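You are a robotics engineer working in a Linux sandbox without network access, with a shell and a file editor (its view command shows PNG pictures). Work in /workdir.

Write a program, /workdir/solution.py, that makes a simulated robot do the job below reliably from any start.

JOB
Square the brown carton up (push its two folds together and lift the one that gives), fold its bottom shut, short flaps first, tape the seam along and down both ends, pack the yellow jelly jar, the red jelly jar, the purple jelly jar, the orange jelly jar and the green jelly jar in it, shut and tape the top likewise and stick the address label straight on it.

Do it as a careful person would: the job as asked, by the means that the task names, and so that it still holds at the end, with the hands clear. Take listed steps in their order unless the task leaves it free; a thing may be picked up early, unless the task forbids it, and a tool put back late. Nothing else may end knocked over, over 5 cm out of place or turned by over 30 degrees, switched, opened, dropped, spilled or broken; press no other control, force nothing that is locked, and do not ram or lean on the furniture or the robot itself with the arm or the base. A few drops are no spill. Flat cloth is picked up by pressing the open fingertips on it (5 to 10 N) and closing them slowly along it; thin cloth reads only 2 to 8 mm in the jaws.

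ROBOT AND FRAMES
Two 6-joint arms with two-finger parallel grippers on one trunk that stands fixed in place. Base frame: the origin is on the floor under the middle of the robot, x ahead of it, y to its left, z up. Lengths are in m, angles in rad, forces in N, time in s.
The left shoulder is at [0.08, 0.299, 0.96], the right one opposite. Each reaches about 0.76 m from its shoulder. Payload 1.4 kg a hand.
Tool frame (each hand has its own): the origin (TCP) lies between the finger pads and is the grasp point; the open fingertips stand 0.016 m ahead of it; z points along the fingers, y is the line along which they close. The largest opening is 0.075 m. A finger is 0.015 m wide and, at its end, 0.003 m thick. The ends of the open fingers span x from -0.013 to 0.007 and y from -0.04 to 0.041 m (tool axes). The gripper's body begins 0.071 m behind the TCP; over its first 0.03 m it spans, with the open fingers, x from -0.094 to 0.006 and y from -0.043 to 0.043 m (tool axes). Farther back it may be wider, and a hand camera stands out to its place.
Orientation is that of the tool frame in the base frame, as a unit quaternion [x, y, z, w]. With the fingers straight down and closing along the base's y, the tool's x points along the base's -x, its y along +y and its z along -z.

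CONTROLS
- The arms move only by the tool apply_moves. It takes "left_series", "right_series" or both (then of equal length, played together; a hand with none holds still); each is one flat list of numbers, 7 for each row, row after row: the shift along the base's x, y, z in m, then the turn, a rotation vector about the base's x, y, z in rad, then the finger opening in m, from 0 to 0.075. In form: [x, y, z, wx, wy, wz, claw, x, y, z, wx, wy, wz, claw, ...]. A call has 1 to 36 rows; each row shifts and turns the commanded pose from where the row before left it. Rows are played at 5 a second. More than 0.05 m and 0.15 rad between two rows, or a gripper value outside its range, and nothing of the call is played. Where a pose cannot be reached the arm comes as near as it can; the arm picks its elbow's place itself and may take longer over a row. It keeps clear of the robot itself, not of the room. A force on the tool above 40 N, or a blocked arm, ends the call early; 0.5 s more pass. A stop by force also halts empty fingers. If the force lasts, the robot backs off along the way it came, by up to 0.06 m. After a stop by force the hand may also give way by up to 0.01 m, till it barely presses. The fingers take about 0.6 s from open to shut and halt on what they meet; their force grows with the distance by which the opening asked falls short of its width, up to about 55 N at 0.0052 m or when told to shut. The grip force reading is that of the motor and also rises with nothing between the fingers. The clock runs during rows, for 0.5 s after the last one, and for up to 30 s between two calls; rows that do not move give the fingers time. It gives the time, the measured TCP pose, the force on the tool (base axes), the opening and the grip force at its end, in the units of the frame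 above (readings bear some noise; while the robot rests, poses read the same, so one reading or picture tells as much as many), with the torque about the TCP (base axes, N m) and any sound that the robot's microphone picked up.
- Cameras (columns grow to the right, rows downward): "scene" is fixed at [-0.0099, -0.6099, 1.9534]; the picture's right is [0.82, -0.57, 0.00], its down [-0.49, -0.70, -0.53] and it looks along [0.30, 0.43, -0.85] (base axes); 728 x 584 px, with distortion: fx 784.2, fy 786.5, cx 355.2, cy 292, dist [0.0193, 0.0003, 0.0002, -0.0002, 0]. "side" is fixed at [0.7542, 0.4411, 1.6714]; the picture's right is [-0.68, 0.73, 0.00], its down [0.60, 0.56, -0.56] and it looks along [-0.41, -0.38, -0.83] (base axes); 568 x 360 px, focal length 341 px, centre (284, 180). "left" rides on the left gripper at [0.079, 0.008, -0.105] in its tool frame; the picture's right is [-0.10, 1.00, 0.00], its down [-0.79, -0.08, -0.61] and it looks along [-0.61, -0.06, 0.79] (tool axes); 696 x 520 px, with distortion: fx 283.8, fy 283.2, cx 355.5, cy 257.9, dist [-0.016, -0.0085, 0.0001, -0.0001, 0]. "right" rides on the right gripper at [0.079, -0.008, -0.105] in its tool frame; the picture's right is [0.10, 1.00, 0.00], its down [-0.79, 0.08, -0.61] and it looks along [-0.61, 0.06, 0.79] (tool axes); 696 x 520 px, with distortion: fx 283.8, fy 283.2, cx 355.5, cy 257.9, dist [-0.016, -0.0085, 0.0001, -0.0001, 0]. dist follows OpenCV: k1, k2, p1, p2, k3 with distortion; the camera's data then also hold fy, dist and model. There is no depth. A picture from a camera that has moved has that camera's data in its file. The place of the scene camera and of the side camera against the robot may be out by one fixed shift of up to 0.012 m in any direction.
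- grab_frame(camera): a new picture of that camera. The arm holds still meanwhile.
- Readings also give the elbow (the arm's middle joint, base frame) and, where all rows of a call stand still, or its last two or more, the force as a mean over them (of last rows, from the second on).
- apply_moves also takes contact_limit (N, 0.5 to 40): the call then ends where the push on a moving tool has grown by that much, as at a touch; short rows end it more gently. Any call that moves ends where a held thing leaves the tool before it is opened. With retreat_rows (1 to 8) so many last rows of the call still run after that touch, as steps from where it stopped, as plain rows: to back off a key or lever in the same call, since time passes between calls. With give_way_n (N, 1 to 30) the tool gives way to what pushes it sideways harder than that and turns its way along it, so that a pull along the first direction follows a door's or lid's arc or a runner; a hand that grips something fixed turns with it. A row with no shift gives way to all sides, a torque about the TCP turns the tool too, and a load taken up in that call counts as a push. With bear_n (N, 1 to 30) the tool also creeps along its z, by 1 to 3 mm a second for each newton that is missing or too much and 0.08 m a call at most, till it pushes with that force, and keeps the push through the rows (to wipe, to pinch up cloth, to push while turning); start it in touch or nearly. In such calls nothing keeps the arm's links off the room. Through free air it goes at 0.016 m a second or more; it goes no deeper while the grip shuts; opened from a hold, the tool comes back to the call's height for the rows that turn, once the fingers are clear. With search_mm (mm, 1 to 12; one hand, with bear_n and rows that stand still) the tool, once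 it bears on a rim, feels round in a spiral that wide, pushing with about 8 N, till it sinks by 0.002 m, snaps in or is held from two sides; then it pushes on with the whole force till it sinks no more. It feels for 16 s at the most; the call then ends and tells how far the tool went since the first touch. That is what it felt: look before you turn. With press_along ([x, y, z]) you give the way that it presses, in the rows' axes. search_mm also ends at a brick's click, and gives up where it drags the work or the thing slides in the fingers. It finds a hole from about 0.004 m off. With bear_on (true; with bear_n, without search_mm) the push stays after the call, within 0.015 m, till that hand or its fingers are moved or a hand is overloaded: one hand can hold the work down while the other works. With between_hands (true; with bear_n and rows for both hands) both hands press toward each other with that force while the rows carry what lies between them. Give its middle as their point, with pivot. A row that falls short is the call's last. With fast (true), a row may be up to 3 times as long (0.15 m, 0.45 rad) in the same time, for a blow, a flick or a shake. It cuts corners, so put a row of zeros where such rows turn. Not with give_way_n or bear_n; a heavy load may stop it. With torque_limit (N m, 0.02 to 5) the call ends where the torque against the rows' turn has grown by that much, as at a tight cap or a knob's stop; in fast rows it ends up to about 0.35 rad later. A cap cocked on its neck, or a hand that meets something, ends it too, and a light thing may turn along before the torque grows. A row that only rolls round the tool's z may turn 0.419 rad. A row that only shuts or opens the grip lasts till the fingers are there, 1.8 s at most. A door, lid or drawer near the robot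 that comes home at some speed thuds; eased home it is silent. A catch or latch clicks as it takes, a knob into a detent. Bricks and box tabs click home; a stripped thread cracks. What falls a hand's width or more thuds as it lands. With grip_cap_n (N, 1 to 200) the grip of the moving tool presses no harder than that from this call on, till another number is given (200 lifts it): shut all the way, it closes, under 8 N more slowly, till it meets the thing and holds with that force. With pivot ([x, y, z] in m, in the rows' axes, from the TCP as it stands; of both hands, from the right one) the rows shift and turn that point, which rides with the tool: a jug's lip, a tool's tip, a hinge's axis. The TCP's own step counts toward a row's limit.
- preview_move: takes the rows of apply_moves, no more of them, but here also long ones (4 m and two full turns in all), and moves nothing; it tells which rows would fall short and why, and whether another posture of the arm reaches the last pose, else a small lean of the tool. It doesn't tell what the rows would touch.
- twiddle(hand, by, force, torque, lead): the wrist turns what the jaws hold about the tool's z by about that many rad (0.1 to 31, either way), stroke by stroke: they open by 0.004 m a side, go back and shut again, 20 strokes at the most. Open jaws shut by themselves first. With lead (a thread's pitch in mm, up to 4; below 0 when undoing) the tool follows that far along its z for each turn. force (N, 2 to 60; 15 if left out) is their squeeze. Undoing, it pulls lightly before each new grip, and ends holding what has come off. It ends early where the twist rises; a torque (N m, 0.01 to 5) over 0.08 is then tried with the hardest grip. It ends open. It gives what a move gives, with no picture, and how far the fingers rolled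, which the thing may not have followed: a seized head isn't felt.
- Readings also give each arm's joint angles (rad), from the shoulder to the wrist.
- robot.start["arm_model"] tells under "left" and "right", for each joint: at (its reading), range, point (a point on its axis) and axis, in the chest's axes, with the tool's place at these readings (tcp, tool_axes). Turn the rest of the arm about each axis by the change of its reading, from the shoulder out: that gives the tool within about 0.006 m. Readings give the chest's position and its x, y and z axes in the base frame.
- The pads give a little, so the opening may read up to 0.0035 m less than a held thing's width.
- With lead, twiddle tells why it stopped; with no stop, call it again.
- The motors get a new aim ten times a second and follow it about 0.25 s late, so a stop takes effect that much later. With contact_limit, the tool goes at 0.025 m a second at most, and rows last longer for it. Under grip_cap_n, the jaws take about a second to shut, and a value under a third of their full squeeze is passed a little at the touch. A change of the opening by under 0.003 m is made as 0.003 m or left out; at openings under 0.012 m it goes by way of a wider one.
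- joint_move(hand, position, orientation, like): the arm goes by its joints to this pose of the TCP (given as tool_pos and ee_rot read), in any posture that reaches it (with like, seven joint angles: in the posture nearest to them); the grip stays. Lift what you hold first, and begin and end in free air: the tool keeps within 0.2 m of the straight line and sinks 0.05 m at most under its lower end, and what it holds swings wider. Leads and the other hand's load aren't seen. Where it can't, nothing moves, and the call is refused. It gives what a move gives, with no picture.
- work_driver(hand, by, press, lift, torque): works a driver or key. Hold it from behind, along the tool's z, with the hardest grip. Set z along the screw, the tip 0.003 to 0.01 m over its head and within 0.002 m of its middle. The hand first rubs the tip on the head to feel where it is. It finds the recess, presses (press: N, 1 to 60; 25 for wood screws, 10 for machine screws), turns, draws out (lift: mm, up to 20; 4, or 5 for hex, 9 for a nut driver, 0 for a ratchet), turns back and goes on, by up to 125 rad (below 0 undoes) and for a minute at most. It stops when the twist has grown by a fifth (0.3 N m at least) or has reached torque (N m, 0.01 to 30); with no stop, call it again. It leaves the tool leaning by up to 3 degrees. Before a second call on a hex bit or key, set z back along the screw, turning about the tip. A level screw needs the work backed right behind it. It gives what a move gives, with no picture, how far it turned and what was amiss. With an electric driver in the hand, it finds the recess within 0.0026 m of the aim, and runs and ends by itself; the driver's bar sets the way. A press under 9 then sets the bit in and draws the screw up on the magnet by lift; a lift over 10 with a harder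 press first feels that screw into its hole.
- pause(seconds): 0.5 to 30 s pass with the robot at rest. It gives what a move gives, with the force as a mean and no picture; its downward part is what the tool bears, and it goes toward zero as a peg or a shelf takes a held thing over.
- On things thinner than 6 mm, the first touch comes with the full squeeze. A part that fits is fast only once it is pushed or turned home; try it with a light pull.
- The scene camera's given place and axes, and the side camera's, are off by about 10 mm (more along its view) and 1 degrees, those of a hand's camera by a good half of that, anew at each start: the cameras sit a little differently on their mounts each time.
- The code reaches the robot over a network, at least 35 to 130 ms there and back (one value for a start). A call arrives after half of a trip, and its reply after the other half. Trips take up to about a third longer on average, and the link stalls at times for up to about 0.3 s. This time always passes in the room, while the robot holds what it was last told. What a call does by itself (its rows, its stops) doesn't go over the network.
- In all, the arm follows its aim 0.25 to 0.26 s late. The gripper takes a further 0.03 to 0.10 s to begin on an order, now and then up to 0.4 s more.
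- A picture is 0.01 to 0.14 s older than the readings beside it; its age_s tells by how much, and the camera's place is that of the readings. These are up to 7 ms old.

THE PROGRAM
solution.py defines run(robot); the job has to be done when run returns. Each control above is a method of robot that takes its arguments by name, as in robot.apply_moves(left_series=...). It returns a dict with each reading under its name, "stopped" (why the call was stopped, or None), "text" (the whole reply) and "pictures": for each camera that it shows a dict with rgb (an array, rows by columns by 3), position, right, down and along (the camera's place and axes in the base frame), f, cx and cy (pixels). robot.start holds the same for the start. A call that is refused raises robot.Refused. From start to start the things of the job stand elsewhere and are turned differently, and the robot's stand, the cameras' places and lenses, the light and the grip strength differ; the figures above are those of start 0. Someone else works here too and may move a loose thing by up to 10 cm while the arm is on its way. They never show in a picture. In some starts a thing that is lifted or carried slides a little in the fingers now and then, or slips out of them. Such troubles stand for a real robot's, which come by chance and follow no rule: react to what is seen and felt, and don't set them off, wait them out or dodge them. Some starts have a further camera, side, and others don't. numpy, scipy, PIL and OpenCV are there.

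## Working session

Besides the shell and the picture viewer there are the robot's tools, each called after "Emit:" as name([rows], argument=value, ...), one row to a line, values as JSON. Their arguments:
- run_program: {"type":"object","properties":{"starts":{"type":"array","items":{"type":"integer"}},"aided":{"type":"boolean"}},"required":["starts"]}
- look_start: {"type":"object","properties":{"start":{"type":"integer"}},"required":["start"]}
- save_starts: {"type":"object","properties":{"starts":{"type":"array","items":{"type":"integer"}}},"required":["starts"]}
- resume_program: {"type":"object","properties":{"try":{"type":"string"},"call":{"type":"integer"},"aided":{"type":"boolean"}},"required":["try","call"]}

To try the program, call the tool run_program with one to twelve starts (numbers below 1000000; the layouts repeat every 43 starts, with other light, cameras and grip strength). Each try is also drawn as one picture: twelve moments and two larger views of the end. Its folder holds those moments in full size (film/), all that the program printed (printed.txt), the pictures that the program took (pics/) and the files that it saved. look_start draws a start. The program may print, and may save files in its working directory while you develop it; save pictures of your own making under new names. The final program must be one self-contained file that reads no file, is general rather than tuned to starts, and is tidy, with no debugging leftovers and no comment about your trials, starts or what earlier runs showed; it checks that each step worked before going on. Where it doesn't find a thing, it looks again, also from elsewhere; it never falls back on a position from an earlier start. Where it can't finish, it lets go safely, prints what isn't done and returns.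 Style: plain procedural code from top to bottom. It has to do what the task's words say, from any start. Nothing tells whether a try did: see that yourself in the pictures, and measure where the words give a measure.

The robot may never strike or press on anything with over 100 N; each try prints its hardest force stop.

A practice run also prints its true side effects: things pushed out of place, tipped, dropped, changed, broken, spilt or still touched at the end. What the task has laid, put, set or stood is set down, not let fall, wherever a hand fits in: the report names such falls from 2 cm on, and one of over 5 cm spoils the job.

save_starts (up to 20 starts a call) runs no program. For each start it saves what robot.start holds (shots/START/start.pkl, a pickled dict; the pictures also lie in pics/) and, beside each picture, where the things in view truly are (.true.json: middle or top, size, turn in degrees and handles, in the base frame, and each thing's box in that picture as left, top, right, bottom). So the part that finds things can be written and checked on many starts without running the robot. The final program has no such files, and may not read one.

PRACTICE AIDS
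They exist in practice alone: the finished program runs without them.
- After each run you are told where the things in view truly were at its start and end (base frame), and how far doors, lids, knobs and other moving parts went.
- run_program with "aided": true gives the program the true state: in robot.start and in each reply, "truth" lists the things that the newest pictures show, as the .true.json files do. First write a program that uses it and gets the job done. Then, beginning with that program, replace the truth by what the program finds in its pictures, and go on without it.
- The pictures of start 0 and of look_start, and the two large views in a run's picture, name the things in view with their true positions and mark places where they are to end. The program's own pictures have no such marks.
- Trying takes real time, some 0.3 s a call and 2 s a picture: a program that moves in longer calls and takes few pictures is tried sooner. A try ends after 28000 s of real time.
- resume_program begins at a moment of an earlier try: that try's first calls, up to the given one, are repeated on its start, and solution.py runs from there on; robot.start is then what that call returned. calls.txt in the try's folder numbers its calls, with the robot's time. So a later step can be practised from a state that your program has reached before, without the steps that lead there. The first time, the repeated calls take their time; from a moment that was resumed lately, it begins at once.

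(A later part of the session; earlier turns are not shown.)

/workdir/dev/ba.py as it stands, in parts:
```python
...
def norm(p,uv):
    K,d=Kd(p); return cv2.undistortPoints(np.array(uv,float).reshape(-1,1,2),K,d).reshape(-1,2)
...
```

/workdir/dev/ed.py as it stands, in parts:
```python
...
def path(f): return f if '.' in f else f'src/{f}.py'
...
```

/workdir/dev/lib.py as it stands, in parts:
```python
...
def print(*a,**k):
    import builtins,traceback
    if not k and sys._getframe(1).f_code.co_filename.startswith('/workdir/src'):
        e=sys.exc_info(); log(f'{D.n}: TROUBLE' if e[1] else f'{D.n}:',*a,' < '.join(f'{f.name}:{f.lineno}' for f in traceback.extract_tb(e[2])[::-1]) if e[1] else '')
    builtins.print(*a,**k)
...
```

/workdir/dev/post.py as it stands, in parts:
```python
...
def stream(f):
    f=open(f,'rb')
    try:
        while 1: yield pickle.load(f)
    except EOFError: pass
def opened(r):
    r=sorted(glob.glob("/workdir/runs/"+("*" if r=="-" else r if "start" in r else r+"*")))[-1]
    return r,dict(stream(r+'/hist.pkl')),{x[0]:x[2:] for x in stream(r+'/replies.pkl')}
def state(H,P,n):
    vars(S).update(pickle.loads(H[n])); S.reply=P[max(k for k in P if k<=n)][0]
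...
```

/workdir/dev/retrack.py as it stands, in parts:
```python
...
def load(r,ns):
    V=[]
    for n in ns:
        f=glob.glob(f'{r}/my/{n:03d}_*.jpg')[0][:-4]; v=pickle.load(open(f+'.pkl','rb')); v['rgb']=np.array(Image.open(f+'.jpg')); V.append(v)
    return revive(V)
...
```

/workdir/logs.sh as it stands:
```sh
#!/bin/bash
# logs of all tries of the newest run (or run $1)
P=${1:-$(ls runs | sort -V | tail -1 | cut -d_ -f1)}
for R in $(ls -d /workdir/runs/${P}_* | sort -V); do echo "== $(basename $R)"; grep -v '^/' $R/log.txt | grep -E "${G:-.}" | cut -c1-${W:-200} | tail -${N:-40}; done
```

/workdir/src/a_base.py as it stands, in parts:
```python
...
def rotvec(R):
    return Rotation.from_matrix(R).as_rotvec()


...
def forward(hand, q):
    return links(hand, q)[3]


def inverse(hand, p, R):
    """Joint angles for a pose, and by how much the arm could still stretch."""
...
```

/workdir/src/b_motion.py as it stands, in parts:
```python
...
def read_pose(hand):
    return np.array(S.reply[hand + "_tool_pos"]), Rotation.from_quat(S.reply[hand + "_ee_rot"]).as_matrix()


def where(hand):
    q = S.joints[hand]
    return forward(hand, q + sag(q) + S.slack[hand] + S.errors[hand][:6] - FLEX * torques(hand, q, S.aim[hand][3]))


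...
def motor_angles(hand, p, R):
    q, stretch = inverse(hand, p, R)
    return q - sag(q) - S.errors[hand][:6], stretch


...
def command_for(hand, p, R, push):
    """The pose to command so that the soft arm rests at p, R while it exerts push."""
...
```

```bash
cd /workdir; W=230 N=60 ./logs.sh 128
```

```text
== 128_start53
0: STEP 0 finding the things 0 0
40: survey 0.64 0.84 0.87 1.09 1.11 0.98 1.04 0.78 0.77 [ 2 0 0 5 -1 3] [1 0 0 1 2 2]
40: t2m resid [2. 4. 2. 4. 3. 2.]
40: ALL DONE
44: tape gun 0.8 0.74
44: thing tape gun h[1 2 -2]r[3 3 -2]
#55 [95] hand_over L[0.311 0.127 1.168] e[0 0 0] r0 F[0 -1 -3] o22 g53 R[0.338 0.16 1.171] e[0 0 0] r0 F[2 1 1] o60 g1 STOP stopped in row 5 (left hand): the arm was blocked; the commanded pose is now the
55: A TROUBLE a move was stopped (stopped in row 5 (left hand): the arm was blocked; the commanded pose is now the measured one)
FAIL AttributeError("'NoneType' object has no attribute 'R'") bring:32 < hand_over:76 < exp:18 < run:5 < run:132
end 55 95
== 128_start59
0: STEP 0 finding the things 0 0
40: survey 0.71 0.96 1.14 1.19 1.12 1.21 1.05 1.21 0.75 [ 1 0 0 2 0 -2] [ 1 0 0 0 0 -2]
40: t2m resid [0. 1. 1. 1. 0. 1.]
40: ALL DONE
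44: tape gun 0.82 0.73
44: thing tape gun h[3 -1 -1]r[2 -1 -1]
55: A took left dp 35 rot 6.2 dq [-0. -0.8 -1.5 -4.2 -0. 3.3] q [-54. -46. 134. 0. 19. 72.] F [-0.3, -0.4, -5.1] T [-0.34, 0.31, -0.04] miss [-0.9 1. 1.6]
57: A arrived left dp 39 rot 7.0 dq [-0.1 -1. -1.7 -4.3 0.2 3.9] q [-54. -46. 134. 2. 19. 72.] F [-0.2, -0.5, -4.1] T [-0.37, 0.33, 0.03] miss [-0.8 2.1 7.8]
58: A still left dp 39 rot 6.8 dq [-0.1 -1. -1.7 -4.3 0.2 3.9] q [-54. -46. 134. 2. 19. 72.] F [0.5, -1.2, -3.6] T [-0.4, 0.31, 0.02] miss [-0.8 2.1 7.8]
59: A up left dp 37 rot 6.6 dq [-0. -0.5 -1.7 -4.6 0.3 3.9] q [-54. -45. 129. 6. 19. 72.] F [0.4, 0.0, -7.2] T [-0.42, 0.31, -0.02] miss [0.4 0.7 6.6]
60: A still left dp 37 rot 6.6 dq [-0.1 -0.5 -1.7 -4.6 0.3 3.9] q [-54. -45. 129. 6. 19. 72.] F [-0.1, 0.5, -5.2] T [-0.37, 0.33, -0.01] miss [0.4 0.7 6.6]
61: B arrived left dp 41 rot 7.6 dq [ 0.5 -0.9 -1.4 -5.3 -0.5 3.4] q [-51. -39. 131. -4. 12. 67.] F [-0.1, 1.0, -2.1] T [-0.21, 0.39, -0.04] miss [1.8 2.1 4.5]
62: B still left dp 40 rot 7.6 dq [ 0.4 -0.9 -1.3 -5.3 -0.3 3.4] q [-51. -39. 131. -4. 12. 67.] F [0.9, 0.7, -2.7] T [-0.29, 0.4, -0.01] miss [1.8 2.1 3.6]
63: B up left dp 43 rot 7.4 dq [ 0.2 -0.7 -2.2 -4.3 -0.3 3.4] q [-51. -38. 127. -1. 12. 67.] F [-0.9, 1.1, -7.2] T [-0.37, 0.34, -0.03] miss [0.7 1.5 6.2]
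64: B still left dp 42 rot 7.3 dq [ 0.3 -0.7 -2.2 -4.3 -0.3 3.4] q [-51. -38. 127. -1. 12. 67.] F [-0.1, 0.7, -4.8] T [-0.36, 0.37, 0.04] miss [0.7 1.5 6.2]
65: now arrived left dp 52 rot 10.2 dq [ 0.3 -0.9 -2.4 -5.8 0.2 2.6] q [-43. -15. 105. 5. -21. 42.] F [-2.2, 1.9, -7.8] T [-0.21, 0.24, -0.08] miss [3.6 1.4 6.1]
66: now still left dp 51 rot 10.2 dq [ 0.1 -1. -2.1 -5.8 0.2 2.6] q [-43. -15. 105. 5. -21. 42.] F [-0.5, 1.2, -5.5] T [-0.16, 0.28, 0.0] miss [2.5 1.2 4.5]
67: now up left dp 51 rot 10.2 dq [ 0.3 -0.9 -2.2 -5.8 0.1 2.6] q [-43. -14. 99. 10. -21. 42.] F [-1.7, 1.4, -6.0] T [-0.19, 0.3, -0.03] miss [2.5 0.9 5. ]
68: now still left dp 51 rot 10.2 dq [ 0.1 -0.9 -2.2 -5.8 0.2 2.6] q [-43. -14. 99. 10. -21. 42.] F [-0.9, 0.2, -6.0] T [-0.16, 0.31, -0.01] miss [2.7 1. 5. ]
69: C arrived left dp 43 rot 11.9 dq [ 0.2 -1.4 -1. -7.8 0.3 2. ] q [-18. -23. 128. -30. -56. 25.] F [0.8, -1.9, -2.7] T [0.03, 0.42, 0.06] miss [-1.1 1.5 4.7]
70: C still left dp 44 rot 12.0 dq [ 0.2 -1.4 -1. -7.8 0.2 2. ] q [-18. -23. 128. -30. -56. 25.] F [1.6, -2.1, -2.8] T [0.0, 0.38, 0.02] miss [-1.3 1.4 4.7]
71: C up left dp 45 rot 11.3 dq [ 0.1 -1.4 -2.2 -5.6 0.4 2.4] q [-18. -23. 125. -28. -56. 25.] F [-1.1, 1.0, -6.1] T [0.01, 0.32, 0.02] miss [-0.9 1.4 6.7]
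72: C still left dp 45 rot 11.3 dq [ 0.1 -1.4 -2.2 -5.6 0.4 2.4] q [-18. -23. 125. -28. -56. 25.] F [-0.8, 0.9, -5.3] T [0.01, 0.29, 0.0] miss [-0.9 1.4 6.7]
73: D arrived left dp 55 rot 11.5 dq [-0. -1.4 -1.4 -7. 0.1 4.3] q [-47. -14. 140. -37. -15. 82.] F [0.1, 1.0, -4.3] T [-0.21, 0.53, -0.08] miss [-0.2 0. 5.1]
#74 [136] probe L[0.359 -0.008 1.049] e[0 0 0] r0 F[0 1 -3] o22 g56 STOP stopped in row 8 (left hand): the arm was blocked; the commanded pose is now the
74: D TROUBLE a move was stopped (stopped in row 8 (left hand): the arm was blocked; the commanded pose is now the measured one)
76: E arrived left dp 54 rot 10.3 dq [ 0.1 -0.8 -2. -6.6 0.4 4. ] q [-43. -10. 132. -33. 1. 82.] F [-1.4, 1.1, -6.3] T [-0.32, 0.43, -0.07] miss [4.3 1.7 9. ]
77: E still left dp 54 rot 10.2 dq [ 0.1 -0.9 -2. -6.6 0.4 4. ] q [-43. -10. 132. -33. 1. 82.] F [-1.1, 1.0, -3.7] T [-0.35, 0.4, -0.04] miss [4. 1.9 9.9]
78: E up left dp 55 rot 9.9 dq [ 0.1 -1.6 -1.8 -5.8 0.4 4. ] q [-43. -11. 129. -28. 1. 82.] F [0.2, 0.0, -5.4] T [-0.34, 0.38, -0.02] miss [ 1.8 3.7 10.2]
79: E still left dp 55 rot 9.9 dq [ 0.1 -1.6 -1.8 -5.8 0.4 4. ] q [-43. -11. 129. -28. 1. 82.] F [0.2, -0.3, -4.2] T [-0.37, 0.4, 0.01] miss [ 1.8 3.7 10.2]
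87: A took right dp 30 rot 7.9 dq [ 0.1 -1.4 -1.7 -4.1 1.3 -0.6] q [39. 34. 59. 22. 66. 85.] F [-2.8, -2.1, -6.1] T [-0.24, 0.24, 0.04] miss [ 1.2 -0.3 3.9]
89: A arrived right dp 30 rot 7.7 dq [-0. -1.2 -2.2 -2.8 1.4 -1.5] q [39. 34. 58. 23. 66. 85.] F [-1.9, -1.0, -5.8] T [-0.24, 0.23, 0.02] miss [0.4 0.5 1.9]
90: A still right dp 30 rot 7.7 dq [-0. -1.4 -2.2 -2.8 1.4 -1.5] q [39. 34. 58. 23. 66. 85.] F [-1.0, -1.8, -4.3] T [-0.25, 0.23, 0.02] miss [0.1 0.2 2.9]
91: A up right dp 29 rot 7.7 dq [ 0.1 -1. -2.7 -2.5 1.4 -1.4] q [39. 36. 51. 28. 66. 84.] F [-2.2, -1.6, -5.7] T [-0.22, 0.17, 0.01] miss [0.6 0.6 2.2]
92: A still right dp 29 rot 7.5 dq [ 0.1 -1. -2.7 -2.5 1.4 -1.4] q [39. 36. 51. 28. 66. 84.] F [-2.5, -1.7, -4.5] T [-0.26, 0.24, -0.01] miss [0.6 0.6 2.2]
99: B took left dp 38 rot 7.2 dq [ 0. -0.6 -1.3 -5.2 0.2 3. ] q [-50. -39. 131. -4. 11. 66.] F [-0.2, 0.9, -3.3] T [-0.33, 0.35, -0.01] miss [-0.2 0.1 -1.2]
110: B took right dp 27 rot 7.2 dq [ 0.2 -1.4 -1.3 -3.4 2.4 -0.8] q [35. 33. 59. 34. 66. 80.] F [1.6, 0.7, -3.6] T [-0.2, 0.24, 0.01] miss [-0.3 -0.6 1.3]
112: B arrived right dp 29 rot 7.7 dq [ 0. -1.4 -1.5 -3.7 2.2 -0.9] q [34. 33. 56. 37. 65. 79.] F [-2.3, -1.1, -5.5] T [-0.21, 0.24, 0.01] miss [ 1.1 -0.2 2.6]
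113: B still right dp 29 rot 7.7 dq [ 0. -1.3 -1.5 -3.7 2.2 -0.9] q [34. 33. 56. 37. 65. 79.] F [-2.1, -0.1, -5.7] T [-0.22, 0.24, 0.0] miss [1.5 0.1 1.7]
114: B up right dp 29 rot 7.3 dq [ 0. -1.3 -1.5 -3.4 2.2 -0.6] q [34. 35. 48. 42. 65. 78.] F [-2.8, -0.9, -7.1] T [-0.21, 0.21, 0.05] miss [ 1.3 -0. 1.4]
115: B still right dp 28 rot 7.2 dq [-0.2 -1.2 -1.5 -3.4 2.3 -0.7] q [35. 35. 48. 42. 65. 79.] F [4.3, 0.9, -2.3] T [-0.22, 0.27, 0.06] miss [ 1.2 -0. 1.1]
118: down [-0.3 -0.8 -1.3] [ 0.8 0.3 -2.5] h[1 0 1]r[ 3 0 -11]
end 120 225
```

```bash
cd /workdir; cat > dev/blk.py <<'E'
import sys; sys.path.insert(0,'/workdir/dev')
from post import *
out=[]
for run in sys.argv[1:]:
    r,H,P=opened(run); rs=list(stream(r+'/replies.pkl'))
    for n,cmd,rep,who in rs:
        if n not in H or n-1 not in H: continue
        blocked='blocked' in (rep['stopped'] or '')
        for h in HANDS:
            if blocked:
                if h not in rep['stopped']: continue
                vars(S).update(pickle.loads(H[n-1]))
                if who not in('hand_over','probe','ease'): continue
                if who=='hand_over' and not S.load[h][0]: continue
                c=command_for(h,*S.aim[h][:2],NO_PUSH); t=S.aim[h][:2]; rd=forward(h,motor_angles(h,*t)[0])
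            else:
                state(H,P,n); c=cmd[h]; t=where(h); rd=read_pose(h)
                old=pickle.loads(H[n-1])['command'][h]
                if who not in('hand_over','probe','ease','settle','close','push_with','steady'): continue
                if who!='hand_over' and np.allclose(old[0],c[0]) and not S.load[h][0]: continue
            d=lambda a,b:(round(np.linalg.norm(a[0]-b[0])*1000),round(np.degrees(np.linalg.norm(rotvec(a[1]@b[1].T))),1))
            out.append((run,n,who,h,'BLOCKED' if blocked else '',d(c,t),d(c,rd),np.degrees(inverse(h,*c)[0]-inverse(h,*t)[0]).round(1),round(np.linalg.norm(S.aim[h][3][:3]),1),S.load[h][0]))
for o in sorted(out,key=lambda o:-o[5][0]):
    if o[4] or (o[5][0]>55 and o[8]<1 and o[9]): print(*o)
print()
for o in sorted([o for o in out if o[8]>1],key=lambda o:-o[5][0])[:6]: print(*o)
E
python3 dev/blk.py 128_start53 128_start59 124_start0 124_start1 124_start19 124_start23 124_start29 124_start35 124_start3 124_start5 124_start8 2>&1 | head -70
```

```text
Traceback (most recent call last):
  File "/workdir/dev/blk.py", line 5, in <module>
    r,H,P=opened(run); rs=list(stream(r+'/replies.pkl'))
          ~~~~~~^^^^^
  File "/workdir/dev/post.py", line 11, in opened
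    return r,dict(stream(r+'/hist.pkl')),{x[0]:x[2:] for x in stream(r+'/replies.pkl')}
             ~~~~^^^^^^^^^^^^^^^^^^^^^^^
  File "/workdir/dev/post.py", line 5, in stream
    f=open(f,'rb')
FileNotFoundError: [Errno 2] No such file or directory: '/workdir/runs/124_start1/hist.pkl'
```

```bash
cd /workdir; ls runs/124_*/*.pkl; python3 dev/blk.py 128_start53 128_start59 124_start0 2>&1 | head -70
```

```text
runs/124_start0/hist.pkl
runs/124_start0/replies.pkl
runs/124_start1/replies.pkl
runs/124_start12/replies.pkl
runs/124_start19/replies.pkl
runs/124_start23/hist.pkl
runs/124_start23/replies.pkl
runs/124_start29/replies.pkl
runs/124_start3/hist.pkl
runs/124_start3/replies.pkl
runs/124_start35/replies.pkl
runs/124_start5/hist.pkl
runs/124_start5/replies.pkl
runs/124_start8/replies.pkl
124_start0 311 hand_over left  (79, np.float64(17.8)) (61, np.float64(13.5)) [ -1.   -2.5  -1.6 -10.3   1.2   5.6] 0.0 3.7
124_start0 312 settle left  (79, np.float64(17.8)) (61, np.float64(13.5)) [ -1.   -2.5  -1.6 -10.3   1.2   5.6] 0.0 3.7
128_start59 77 probe left  (78, np.float64(14.9)) (54, np.float64(10.2)) [-0.9 -1.2 -2.8 -9.5  0.3  6.6] 0.0 3.7
128_start59 78 probe left  (78, np.float64(14.7)) (55, np.float64(9.9)) [-0.9 -1.9 -2.7 -8.7  0.2  6.6] 0.0 3.7
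128_start59 79 probe left  (78, np.float64(14.7)) (55, np.float64(9.9)) [-0.9 -1.9 -2.7 -8.7  0.2  6.6] 0.0 3.7
124_start0 270 hand_over left  (75, np.float64(16.7)) (56, np.float64(12.3)) [-1.  -2.3 -1.7 -9.7  1.1  4.9] 0.0 3.7
124_start0 271 hand_over left  (75, np.float64(16.7)) (56, np.float64(12.3)) [-1.  -2.3 -1.7 -9.7  1.1  4.9] 0.0 3.7
128_start59 74 probe left BLOCKED (74, np.float64(15.6)) (52, np.float64(10.8)) [-1.2 -1.5 -2.2 -9.1 -0.3  6.1] 0.0 3.7
128_start59 67 probe left  (73, np.float64(15.5)) (51, np.float64(10.2)) [-0.9 -1.2 -3.  -8.7 -0.1  5. ] 0.0 3.7
128_start59 68 probe left  (73, np.float64(15.5)) (51, np.float64(10.2)) [-0.9 -1.2 -3.  -8.7 -0.   5. ] 0.0 3.7
128_start59 66 probe left  (72, np.float64(15.4)) (51, np.float64(10.2)) [-0.9 -1.3 -2.9 -8.7 -0.   5. ] 0.0 3.7
124_start0 303 ease left BLOCKED (70, np.float64(15.9)) (53, np.float64(11.9)) [-0.8 -2.  -1.6 -9.1  1.1  5.1] 0.0 3.7
128_start53 55 hand_over left BLOCKED (66, np.float64(13.9)) (37, np.float64(6.9)) [ -1.8  -1.4  -2.  -10.7   0.2   0.9] 0.0 3.7
128_start59 71 probe left  (64, np.float64(17.3)) (45, np.float64(11.3)) [-0.9 -1.6 -3.  -8.5  0.4  4.9] 0.0 3.7
128_start59 72 probe left  (64, np.float64(17.3)) (45, np.float64(11.3)) [-0.9 -1.6 -3.  -8.5  0.4  4.9] 0.0 3.7
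128_start59 63 probe left  (63, np.float64(11.5)) (43, np.float64(7.4)) [-0.8 -0.9 -3.  -7.2 -0.5  5.9] 0.0 3.7
128_start59 64 probe left  (63, np.float64(11.5)) (42, np.float64(7.3)) [-0.8 -0.9 -3.  -7.2 -0.5  5.9] 0.0 3.7
128_start59 103 hand_over left  (63, np.float64(12.1)) (42, np.float64(7.9)) [-1.6 -0.8 -2.5 -8.2  0.2  6.7] 0.0 3.7
128_start59 104 settle left  (63, np.float64(12.1)) (42, np.float64(7.9)) [-1.6 -0.8 -2.5 -8.2  0.2  6.7] 0.0 3.7
128_start59 105 settle left  (63, np.float64(12.1)) (42, np.float64(7.9)) [-1.6 -0.8 -2.5 -8.2  0.2  6.7] 0.0 3.7
128_start59 106 settle left  (63, np.float64(12.1)) (42, np.float64(7.9)) [-1.6 -0.8 -2.5 -8.2  0.2  6.7] 0.0 3.7
128_start59 107 settle left  (63, np.float64(12.1)) (42, np.float64(7.9)) [-1.6 -0.8 -2.5 -8.2  0.2  6.7] 0.0 3.7
128_start59 62 probe left  (61, np.float64(11.7)) (40, np.float64(7.6)) [-0.6 -1.  -2.2 -8.2 -0.6  5.9] 0.0 3.7
128_start59 70 probe left  (61, np.float64(17.9)) (44, np.float64(12.0)) [ -0.9  -1.6  -1.8 -10.6   0.2   4.5] 0.0 3.7
128_start59 98 hand_over left  (59, np.float64(11.4)) (38, np.float64(7.2)) [-1.2 -0.8 -2.2 -8.1 -0.1  5.6] 0.0 3.7
128_start59 99 hand_over left  (59, np.float64(11.4)) (38, np.float64(7.2)) [-1.2 -0.8 -2.2 -8.1 -0.1  5.6] 0.0 3.7
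128_start59 58 probe left  (58, np.float64(10.7)) (39, np.float64(6.8)) [-1.2 -1.2 -2.5 -7.2  0.   6.5] 0.0 3.7
128_start59 59 probe left  (56, np.float64(10.5)) (37, np.float64(6.6)) [-1.2 -0.6 -2.6 -7.4  0.1  6.5] 0.0 3.7
128_start59 60 probe left  (56, np.float64(10.5)) (37, np.float64(6.6)) [-1.2 -0.6 -2.6 -7.4  0.1  6.5] 0.0 3.7

124_start0 280 steady right  (73, np.float64(13.3)) (78, np.float64(14.9)) [-1.2  3.4  3.3  7.2  0.1 -3. ] 11.0 0.0
124_start0 188 settle left  (70, np.float64(13.1)) (78, np.float64(14.4)) [-0.3  3.6  3.1  4.7  6.1  2.9] 15.0 0.0
124_start0 190 settle left  (70, np.float64(13.0)) (77, np.float64(14.1)) [-0.1  4.2  3.   3.4  7.6  2.5] 15.0 0.0
124_start0 192 settle left  (70, np.float64(13.6)) (77, np.float64(14.5)) [-0.2  4.1  2.9  2.8  9.4  2.2] 15.0 0.0
124_start0 189 settle left  (69, np.float64(12.8)) (77, np.float64(14.1)) [-0.1  3.9  3.1  3.8  6.7  2.7] 15.0 0.0
124_start0 191 settle left  (69, np.float64(13.2)) (76, np.float64(14.2)) [-0.2  4.1  2.9  3.   8.5  2.3] 15.0 0.0
```

```bash
cd /workdir; cat src/d_carton.py src/g_plan.py src/h_look.py src/i_open.py
```

```text
# ---------------------------------------------------------------- the carton's shape
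# Its frame: u along the seam, w across it, z out of the opening that is worked on, origin in that opening's middle.
# Flaps, in this order: at -u, +u (the short ones), -w, +w (the long ones); they stand at 0 and lie shut at 90 degrees.

HALF_LENGTH, HALF_WIDTH, WALL, FLAP, CARD = 0.11, 0.075, 0.101, 0.076, 0.0035
CLUTTER, BACK = 0.075, 0.7
LYING, STANDING = 90, 0


def carton(x, y, table, yaw, skew, flaps, stance, under):
    """The carton at rest on the table, with its walls and flaps as boxes."""
    across = vec(np.cos(rad(skew)), np.sin(rad(skew)), 0)
    aslant = vec(across[1], -across[0], 0)
    parts = []
    for k, (to, along, half, out) in enumerate([(-HALF_LENGTH * EX, across, HALF_WIDTH, -aslant), (HALF_LENGTH * EX, across, HALF_WIDTH, aslant),
                                                (-HALF_WIDTH * across, EX, HALF_LENGTH, -EY), (HALF_WIDTH * across, EX, HALF_LENGTH, EY)]):
        sunk = CARD * (k < 2)
        parts.append((to + out * CARD / 2 - EZ * WALL / 2, (along, EZ, out), (half, WALL / 2 - sunk)))
        for up, a, hinge in ((EZ, rad(flaps[k]), 0), (-EZ, rad(under), WALL)):
            lies, face = up * np.cos(a) - out * np.sin(a), out * np.cos(a) + up * np.sin(a)
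            parts.append((to - EZ * hinge - up * sunk + face * CARD / 2 + lies * FLAP / 2, (along, lies, face), (half - 0.003, FLAP / 2)))
    axes = rot_z(rad(yaw)) @ rot_x(rad(stance))
    height = CARD + (HALF_WIDTH * across[1] if stance == LYING else WALL + (FLAP - CARD) * (under < 45))
    middle = vec(x, y, table + height)
    boxes = [(middle + axes @ m, axes @ np.array(A).T, vec(*half, CARD / 2)) for m, A, half in parts]
    return SimpleNamespace(middle=middle, axes=axes, table=table, yaw=yaw, skew=skew, flaps=np.array(flaps, float),
                           stance=stance, under=under, boxes=boxes)


def body(box):
    return box.middle - box.axes[:, 2] * WALL / 2


def carton_boxes():
    return S.box.boxes if S.box else []


# ---------------------------------------------------------------- choosing poses

def frame(middle, axes):
    return SimpleNamespace(middle=middle, axes=axes)


def on(base, tip, R, claw=0.0, push=(0, 0, 0)):
    """A waypoint in a frame such as the carton's: the fingertips' place, the hand's axes, its opening and its push."""
    R = base.axes @ R
    return base.middle + base.axes @ tip - R @ TIP, R, claw, np.r_[base.axes @ push, 0, 0, 0]


def tip_in(base, hand):
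    p, R = where(hand)
    return (p + R @ TIP - base.middle) @ base.axes


def backed(waypoint, by):
    p, R, claw, _ = waypoint
    return p - by * R[:, 2], R, claw, NO_PUSH


def thing_boxes(*but):
    return [box for name, known in S.things.items() if name not in but for box in known.boxes]


def edge_balls(*cartons):
    edges = np.vstack([box_edges(box.boxes)[0] for box in cartons])
    return np.c_[edges, np.zeros(len(edges))]


def room_for(group):
    """The least gap between these balls and the things on the table."""
    near = [box for box in thing_boxes() if cdist([box[0]], group[:, :3]).min() < np.linalg.norm(box[2]) + 0.05]
    return gaps(group, near).min()


def spare(hand, waypoints, boxes=(), others=balls(), back=0.0):
    """How well the arm fits at these poses, and on the way in from that far back: 1 is amply, below 0 not at all."""
    least = min(min(reserve(hand, *w[:2]) for w in waypoints) / 0.12, 1)
    if least < 0:
        return least - 10
    group = np.array([pose_balls(hand, w) for w in [*waypoints, backed(waypoints[0], back)]])
    room = gaps(group, [*boxes, *ROBOT_BOXES, slab(S.table - 0.005), slab(S.table + 0.3, BACK + 0.03)], others)
    return min(least, (room / np.minimum(0.4 * group[..., 3], 0.01)).min())


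def choose(options, worth, enough=0.8):
    """The first option that is good enough, or else the best one, with its worth."""
    best = (None, -np.inf)
    for option in options:
        value = worth(option)
        if value > best[1]:
            best = (option, value)
        if value >= enough:
            break
    return best


# ---------------------------------------------------------------- looking

CAMERAS, USUAL_TABLE, LEAST_TABLE = (LEFT, RIGHT, SCENE), 0.735, {LEFT: 0.41, RIGHT: 0.55}


def rest_pose(hand, aside=0.28):
    """Out of the way, with the camera on the working place."""
    return vec(0.28, aside * SIDE[hand], S.table + 0.27), pointing(-45 * SIDE[hand], 22)


def rest(*hands, aside=0.28):
    for hand in hands:
        travel(hand, pose(hand, *rest_pose(hand, aside), 0.0 if S.grip[hand] else WIDE))


def look_around():
    """Pictures from many sides, taken with the hands that hold nothing."""
    views = []
    for hand in (h for h in HANDS if not busy(h)):
        for entry in SURVEY[1:7]:
            if spare(hand, [survey_pose(hand, *entry)], carton_boxes(), other_arm(hand)) >= 1:
                with suppress(Trouble):
                    travel(hand, survey_pose(hand, *entry))
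                    views.append(look(hand))
        rest(hand)
    return views + [look(SCENE)]


def survey():
    S.table = USUAL_TABLE
    views = calibrate()
    for _ in range(2):
        S.box = S.box or find_flat_carton(views, S.table, 0.01)
        S.table = S.box.table if S.box else S.table
        for name in (GUN, LABEL, "green", "purple", "red", "yellow", "orange"):
            found = S.things.get(name) or find_thing(views, name)
            if found:
                S.things[name] = found
        missing = [name for name in (GUN, LABEL, *JARS) if name not in S.things] + ["carton"] * (not S.box)
        if not missing:
            break
        views += [v for v in look_around() if v["hand"] in HANDS]
    else:
        raise Trouble("not found: " + ", ".join(missing))
    S.reach = {h: max(LEAST_TABLE[h], *(SIDE[h] * S.things[name].p[1] for name in JARS)) for h in HANDS}
    rest(*HANDS)
    place_scene_camera(look(SCENE))


def other_stances(box):
    """How the carton may have come to rest instead, as long as it is empty."""
    if box.skew < 25 or any(S.packed.values()):
        return []
    taped = box.under > 45 or S.tape_holds
    shapes = [(0, LYING, 90 * taped), (0, STANDING, 90 * taped)] + [(90, STANDING, 0)] * taped
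    return [carton(*(body(box) - rot_z(rad(box.yaw))[:, 1] * WALL / 2 * (stance == LYING))[:2], box.table, box.yaw, box.skew, [flaps] * 4, stance, under)
            for flaps, stance, under in shapes if (stance, under) != (box.stance, box.under)]


def see_carton(place=0.008, yaw=3, skew=0, flaps=0, cameras=CAMERAS):
    """Brings what is known of the carton up to date; tells how far it is from where it was thought to be."""
    expect(table=S.table)
    S.views = [look(c) for c in cameras]
    box, score = follow_carton(S.views, S.box, place, yaw, skew, flaps)
    if score < 0.42:
        S.views = [look(c) for c in CAMERAS]
        box, score = max((follow_carton(S.views, guess, 0.05, 15, 2 * skew, 2 * np.asarray(flaps)) for guess in [S.box, *other_stances(S.box)]),
                         key=lambda fit: fit[1])
    if score < 0.42:
        raise Trouble("the carton is not to be seen")
    old, S.box = S.box, box
    return np.linalg.norm(box.middle - old.middle) + 0.1 * abs(rad(box.yaw - old.yaw))


def expect(**changes):
    """Notes what a step should have done to the carton."""
    box = S.box
    S.box = carton(**{**dict(x=box.middle[0], y=box.middle[1], table=box.table, yaw=box.yaw, skew=box.skew, flaps=box.flaps,
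                             stance=box.stance, under=box.under), **changes})


# ---------------------------------------------------------------- squaring the carton up
# The lying carton's level frame: origin on the table at the near end of the right wall's lower crease, x into the carton, y to the left.

TABLE_EDGE = 0.335
LIP, PIN, PUSHER, FOLD_ARC, OVERBEND, SPRUNG_BACK = -FLAP, 0.09, -0.0635, 0.145, 110, 43
WORKING_PLACES = [(0.42, 0.025, -118), (0.412, 0.015, -117), (0.405, 0.005, -115), (0.4, -0.005, -113)]
SQUARING_PLACES = [(0.395, -0.02, -110), (0.39, -0.035, -107)]


def ground(box):
    axes = rot_z(rad(box.yaw + 90))
    return frame(vec(*box.boxes[6][0][:2], box.table) - axes @ vec(WALL / 2, HALF_LENGTH, 0), axes)


def lying(floor, skew):
    middle = floor.middle + floor.axes[:, 1] * (HALF_LENGTH - HALF_WIDTH * np.cos(rad(skew)))
    return carton(*middle[:2], floor.middle[2], yaw_of(floor.axes) - 90, skew, [0] * 4, LYING, 0)


FLAT_SHAPE, OPENING_SHAPE = (edge_balls(*[lying(frame(0 * EZ, np.eye(3)), skew) for skew in skews]) for skews in ([2], [2, 90, OVERBEND]))


def pin_pose(floor, tilt, inside, z, push=(0, 0, 0)):
    return on(floor, (LIP + inside, PIN, z), pointing(0, tilt, -90), 0.0, push)


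def fold_pose(floor, R, angle, push=(0, 0, 0), off=0.0):
    a = rad(angle)
    return on(floor, (PUSHER, -0.011 - off - FOLD_ARC * np.cos(a), max(0.007, FOLD_ARC * np.sin(a) - 0.003)), R, 0.0, push)


def opening_hands(floor):
    """The left hand's tilt and the right hand's axes for opening the carton there, and how well all of it fits."""
    boxes, free = thing_boxes(), room_for(placed(OPENING_SHAPE, floor.middle, floor.axes)) / 0.01
    if free < -0.8:
        return None, None, free - 5
    tilt, left = choose((36, 44), lambda t: spare(LEFT, [pin_pose(floor, t, 0, 0.004)], boxes))
    if left < -0.8:
        return None, None, left - 5
    pinning = pose_balls(LEFT, pin_pose(floor, tilt, 0, 0.004))
    R, right = choose([pointing(h, t, -90) for h, t in ((95, 40), (105, 36), (115, 36), (80, 36), (100, 28))], lambda R: min(
        spare(RIGHT, [fold_pose(floor, R, 0, off=0.02), fold_pose(floor, R, 0), fold_pose(floor, R, 60)], boxes, pinning),
        spare(RIGHT, [fold_pose(floor, R, OVERBEND)], boxes, pinning - (0, 0, 0, 0.012))))
    return tilt, R, min(free, left, right, flap_grip(lying(floor, SPRUNG_BACK))[1] if right > -0.8 else right)


def way_to_room():
    """The flat carton's level frames on the way to the nearest place where there is room to open it; none if it lies there."""
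    def moved(by):
        Q = rot_z(by[2] * rad(500))
        return frame(middle + by * (1, 1, 0) + Q @ (start.middle - middle), Q @ start.axes)

    def way(by):
        ways = [[moved(by * (s + early * s * (1 - s))) for s in (0.2, 0.4, 0.6, 0.8, 1)] for early in (0 * EZ, *CORNERS[1:-1])]
        return choose(ways, lambda floors: room_for(np.vstack([placed(FLAT_SHAPE, f.middle, f.axes) for f in floors])), enough)

    def worth(by):
        floor = moved(by)
        on_table = min((floor.middle + floor.axes @ (LIP, y, 0))[0] + slack - TABLE_EDGE for y, slack in ((PIN, 0), (-0.15, 0.04)))
        value = on_table / 0.01 + 0.8 + (not by.any())
        value = min(value, opening_hands(floor)[2] + 0.3 * (not by.any())) if value > -0.8 else value - 5
        tried.append((value, by))
        return value - 20 * (value > -0.8 and way(by)[1] < enough)

    start, middle, enough, tried = ground(S.box), S.box.middle * (1, 1, 0), min(0.003, room_for(edge_balls(S.box)) - 0.002), []
    options = [0.02 * vec(x, y, a) for x in range(-6, 7) for y in range(-6, 10) for a in range(-4, 5)]
    by, value = choose(sorted(options, key=np.linalg.norm), worth)
    if value < 0.5:
        finer = [near + 0.007 * d for _, near in sorted(tried, key=lambda t: -t[0])[:12] for d in (*CORNERS, *np.eye(3), *-np.eye(3))]
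        by, value = choose([by, *finer], worth)
    note("slide", by * (1, 1, 500), round(value, 2))
    return [start, *way(by)[0]] if by.any() and value > -0.8 else []


def slide_carton(floors):
    """Slides the flat carton under a fingertip of each hand, unless it has been moved meanwhile."""
    def hands(floor, up, push=0):
        return {h: on(floor, (-0.02, y, 0.011 + up), pointing(-25 * SIDE[h], 18, -60 * SIDE[h]), 0.0, -push * EZ)
                for h, y in ((LEFT, 0.16), (RIGHT, -0.08))}

    for hand, waypoint in hands(floors[0], 0.035).items():
        travel(hand, waypoint)
    if see_carton(0.006, 2) < 0.02:
        together(hands(floors[0], -0.002), *[hands(floor, 0, 4) for floor in (*floors, floors[-1])], speed=0.06)
        settle(*HANDS, within=0.003)
        ease(*HANDS)
        together(hands(floors[-1], 0.05), speed=0.1)
        S.box = lying(floors[-1], 2)
        see_carton(0.012, 4)


def pin_lip(floor, tilt):
    """Sets the left fingertips on the strip of the lower layer that stands out from under the upper one; tells if they are on it."""
    move(LEFT, pin_pose(floor, tilt, 0.02, 0.022), pin_pose(floor, tilt, 0.02, 0.012, (0, 0, -4)), speed=0.04)
    top = tip_in(floor, LEFT)[2]
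    move(LEFT, pin_pose(floor, tilt, 0.02, top + 0.01), pin_pose(floor, tilt, -0.008, top + 0.01), pin_pose(floor, tilt, -0.008, top - 0.004), speed=0.06)
    settle(LEFT, within=0.001)
    move(LEFT, pin_pose(floor, tilt, 0.003, top - 0.004), pin_pose(floor, tilt, 0.009, top - 0.01), speed=0.015)
    push_with(LEFT, floor.axes @ (1, 0, -6))
    note("lip", top * 1000, tip_in(floor, LEFT) * 1000)
    return 0.005 < top - tip_in(floor, LEFT)[2] < 0.0092


def open_carton():
    """Holds the lower layer down and pushes the right fold up and over, so that the creases keep the carton open."""
    floor = ground(S.box)
    tilt, R, fit = opening_hands(floor)
    if fit < -0.8:
        raise Trouble("there is no room to open the carton")
    travel(LEFT, pin_pose(floor, tilt, -0.01, 0.045))
    travel(RIGHT, backed(fold_pose(floor, R, 0, off=0.015), 0.05))
    moved = see_carton(0.004, 1)
    S.table, floor = S.box.table, ground(S.box)
    if moved < 0.015 and pin_lip(floor, tilt):
        push_with(LEFT, floor.axes @ (3, 0, -20))
        see_carton(0.004, 1)
        floor = ground(S.box)
        move(RIGHT, fold_pose(floor, R, 0, off=0.005), speed=0.08)
        settle(RIGHT)
        move(RIGHT, fold_pose(floor, R, 0, off=-0.011), speed=0.02)
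        move_both({RIGHT: [fold_pose(floor, R, 0, (0, 8, -1))], LEFT: [pose(LEFT, push=floor.axes @ (3, -4, -20))]})
        move(RIGHT, *[fold_pose(floor, R, a, (0, 8, 0)) for a in (6, 12, 20, 30, 40)], speed=0.04)
        note("fold", tip_in(floor, RIGHT) * 1000, force(RIGHT), tsum())
        move(RIGHT, *[fold_pose(floor, R, a, (0, f, 0)) for a, f in ((50, 7), (65, 5), (80, 5), (95, 5), (OVERBEND, 5))], speed=0.08)
        note("fold", tip_in(floor, RIGHT) * 1000, force(RIGHT), tsum())
        move(RIGHT, *[fold_pose(floor, R, a, (0, f, 0)) for a, f in ((100, 2), (85, 0), (70, 0), (50, 0))], fold_pose(floor, R, 45, off=0.05), speed=0.1)
    ease(LEFT)
    move(LEFT, pin_pose(floor, tilt, -0.02, 0.025), pin_pose(floor, tilt, -0.04, 0.06), speed=0.06)
    rest(LEFT)
    views = [look(camera) for camera in CAMERAS]
    S.box, _ = max((follow_carton(views, lying(floor, skew), 0.01, 3, spread, 2) for skew, spread in ((SPRUNG_BACK, 8), (2, 0))), key=lambda fit: fit[1])


def open_up():
    for _ in range(4):
        for _ in range(3):
            floors = way_to_room()
            if not floors:
                break
            slide_carton(floors)
        open_carton()
        if S.box.skew > 25:
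            return
    raise Trouble("the carton does not open")


def flap_pose(base, skew, u, tilt, droop=0, claw=0.05):
    """The right hand on the long flap at +w, its jaws turned out of the flap's plane by droop."""
    place = vec(HALF_WIDTH * np.cos(rad(skew)) + u, HALF_WIDTH * np.sin(rad(skew)) + CARD / 2, FLAP - 0.017)
    return base.middle + base.axes @ place, base.axes @ rot_x(-rad(droop)) @ pointing(180, tilt), claw, NO_PUSH


def flap_grip(box):
    """The grip on the lying carton's upper flap as (place along it, tilt, droop), and how well it fits."""
    return choose([(0.025, tilt, droop) for droop in (12, 20, 30) for tilt in (40, 30, 50)],
                  lambda grip: spare(RIGHT, [flap_pose(box, box.skew, *grip)], thing_boxes(), back=0.05))


def aloft(box, over, yaw, pitch, gap):
    """The carton's frame, tipped by pitch from standing, with its body over a place and its lowest corner by gap above the table."""
    corners = (np.vstack([m + (CORNERS * half) @ A.T for m, A, half in box.boxes]) - box.middle) @ box.axes
    axes = rot_z(rad(yaw)) @ rot_x(rad(pitch))
    return frame(vec(*(over + axes[:, 2] * WALL / 2)[:2], S.table + gap - (corners @ axes[2]).min()), axes)


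def check_flap(hand):
    if not holds_flap(hand):
        raise Trouble(f"the {hand} hand has no hold of its flap")


def upright(place, skew=90):
    """The standing carton with its far wall where that of the squared carton at this place is."""
    middle = vec(*place[:2], 0) + rot_z(rad(place[2])) @ (HALF_WIDTH * vec(-np.cos(rad(skew)), 1 - np.sin(rad(skew)), 0))
    return carton(*middle[:2], S.table, place[2], skew, [0] * 4, STANDING, 90)


def working_place(skew):
    """The middle and the yaw that let both hands work on the standing carton, and leave room for it as long as it is askew."""
    place, _ = choose(WORKING_PLACES + SQUARING_PLACES * int(skew < 70), lambda at: min(
        room_for(edge_balls(upright(at))), 0.008 + room_for(edge_balls(upright(at, skew))) if skew < 70 else 1), 0.02)
    return upright(place, skew).middle * (1, 1, 0), place[2]


def stand_up():
    """Takes the lying carton by its upper flap, swings it under the hand and sets it down on its far end; the hand keeps hold."""
    grip, _ = flap_grip(S.box)
    travel(RIGHT, backed(flap_pose(S.box, S.box.skew, *grip), 0.05))
    see_carton(0.004, 1, 2, 2, (RIGHT, SCENE))
    box, (u, tilt, droop), relaxed = S.box, grip, min(S.box.skew + 6, 90)
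    goal, yaw = working_place(relaxed)
    note("place", *goal[:2], yaw)
    move(RIGHT, flap_pose(box, box.skew, *grip), speed=0.08)
    shift(RIGHT, 0.008 * EZ, speed=0.02, claw=0.0)
    shift(RIGHT, 0.012 * EZ, speed=0.03)
    check_flap(RIGHT)
    steps = [aloft(box, body(box) + share * (goal - body(box)), box.yaw + share * (yaw - box.yaw), pitch * (90 - droop), gap)
             for share, pitch, gap in ((0, 1, 0.003), (0.1, 0.85, 0.03), (0.4, 0.55, 0.035), (0.8, 0.2, 0.035), (1, 0, 0.03), (1, 0, 0.012), (1, 0, -0.001))]
    path = [flap_pose(step, box.skew, u, tilt, claw=0.0) for step in steps]
    move(RIGHT, *path[:-1], speed=0.1)
    settle(RIGHT)
    move(RIGHT, path[-1], speed=0.03)
    check_flap(RIGHT)
    expect(x=goal[0], y=goal[1], yaw=yaw, stance=STANDING, skew=relaxed)
    see_carton(0.008, 3, 8 if box.skew < 70 else 3, 4)
```

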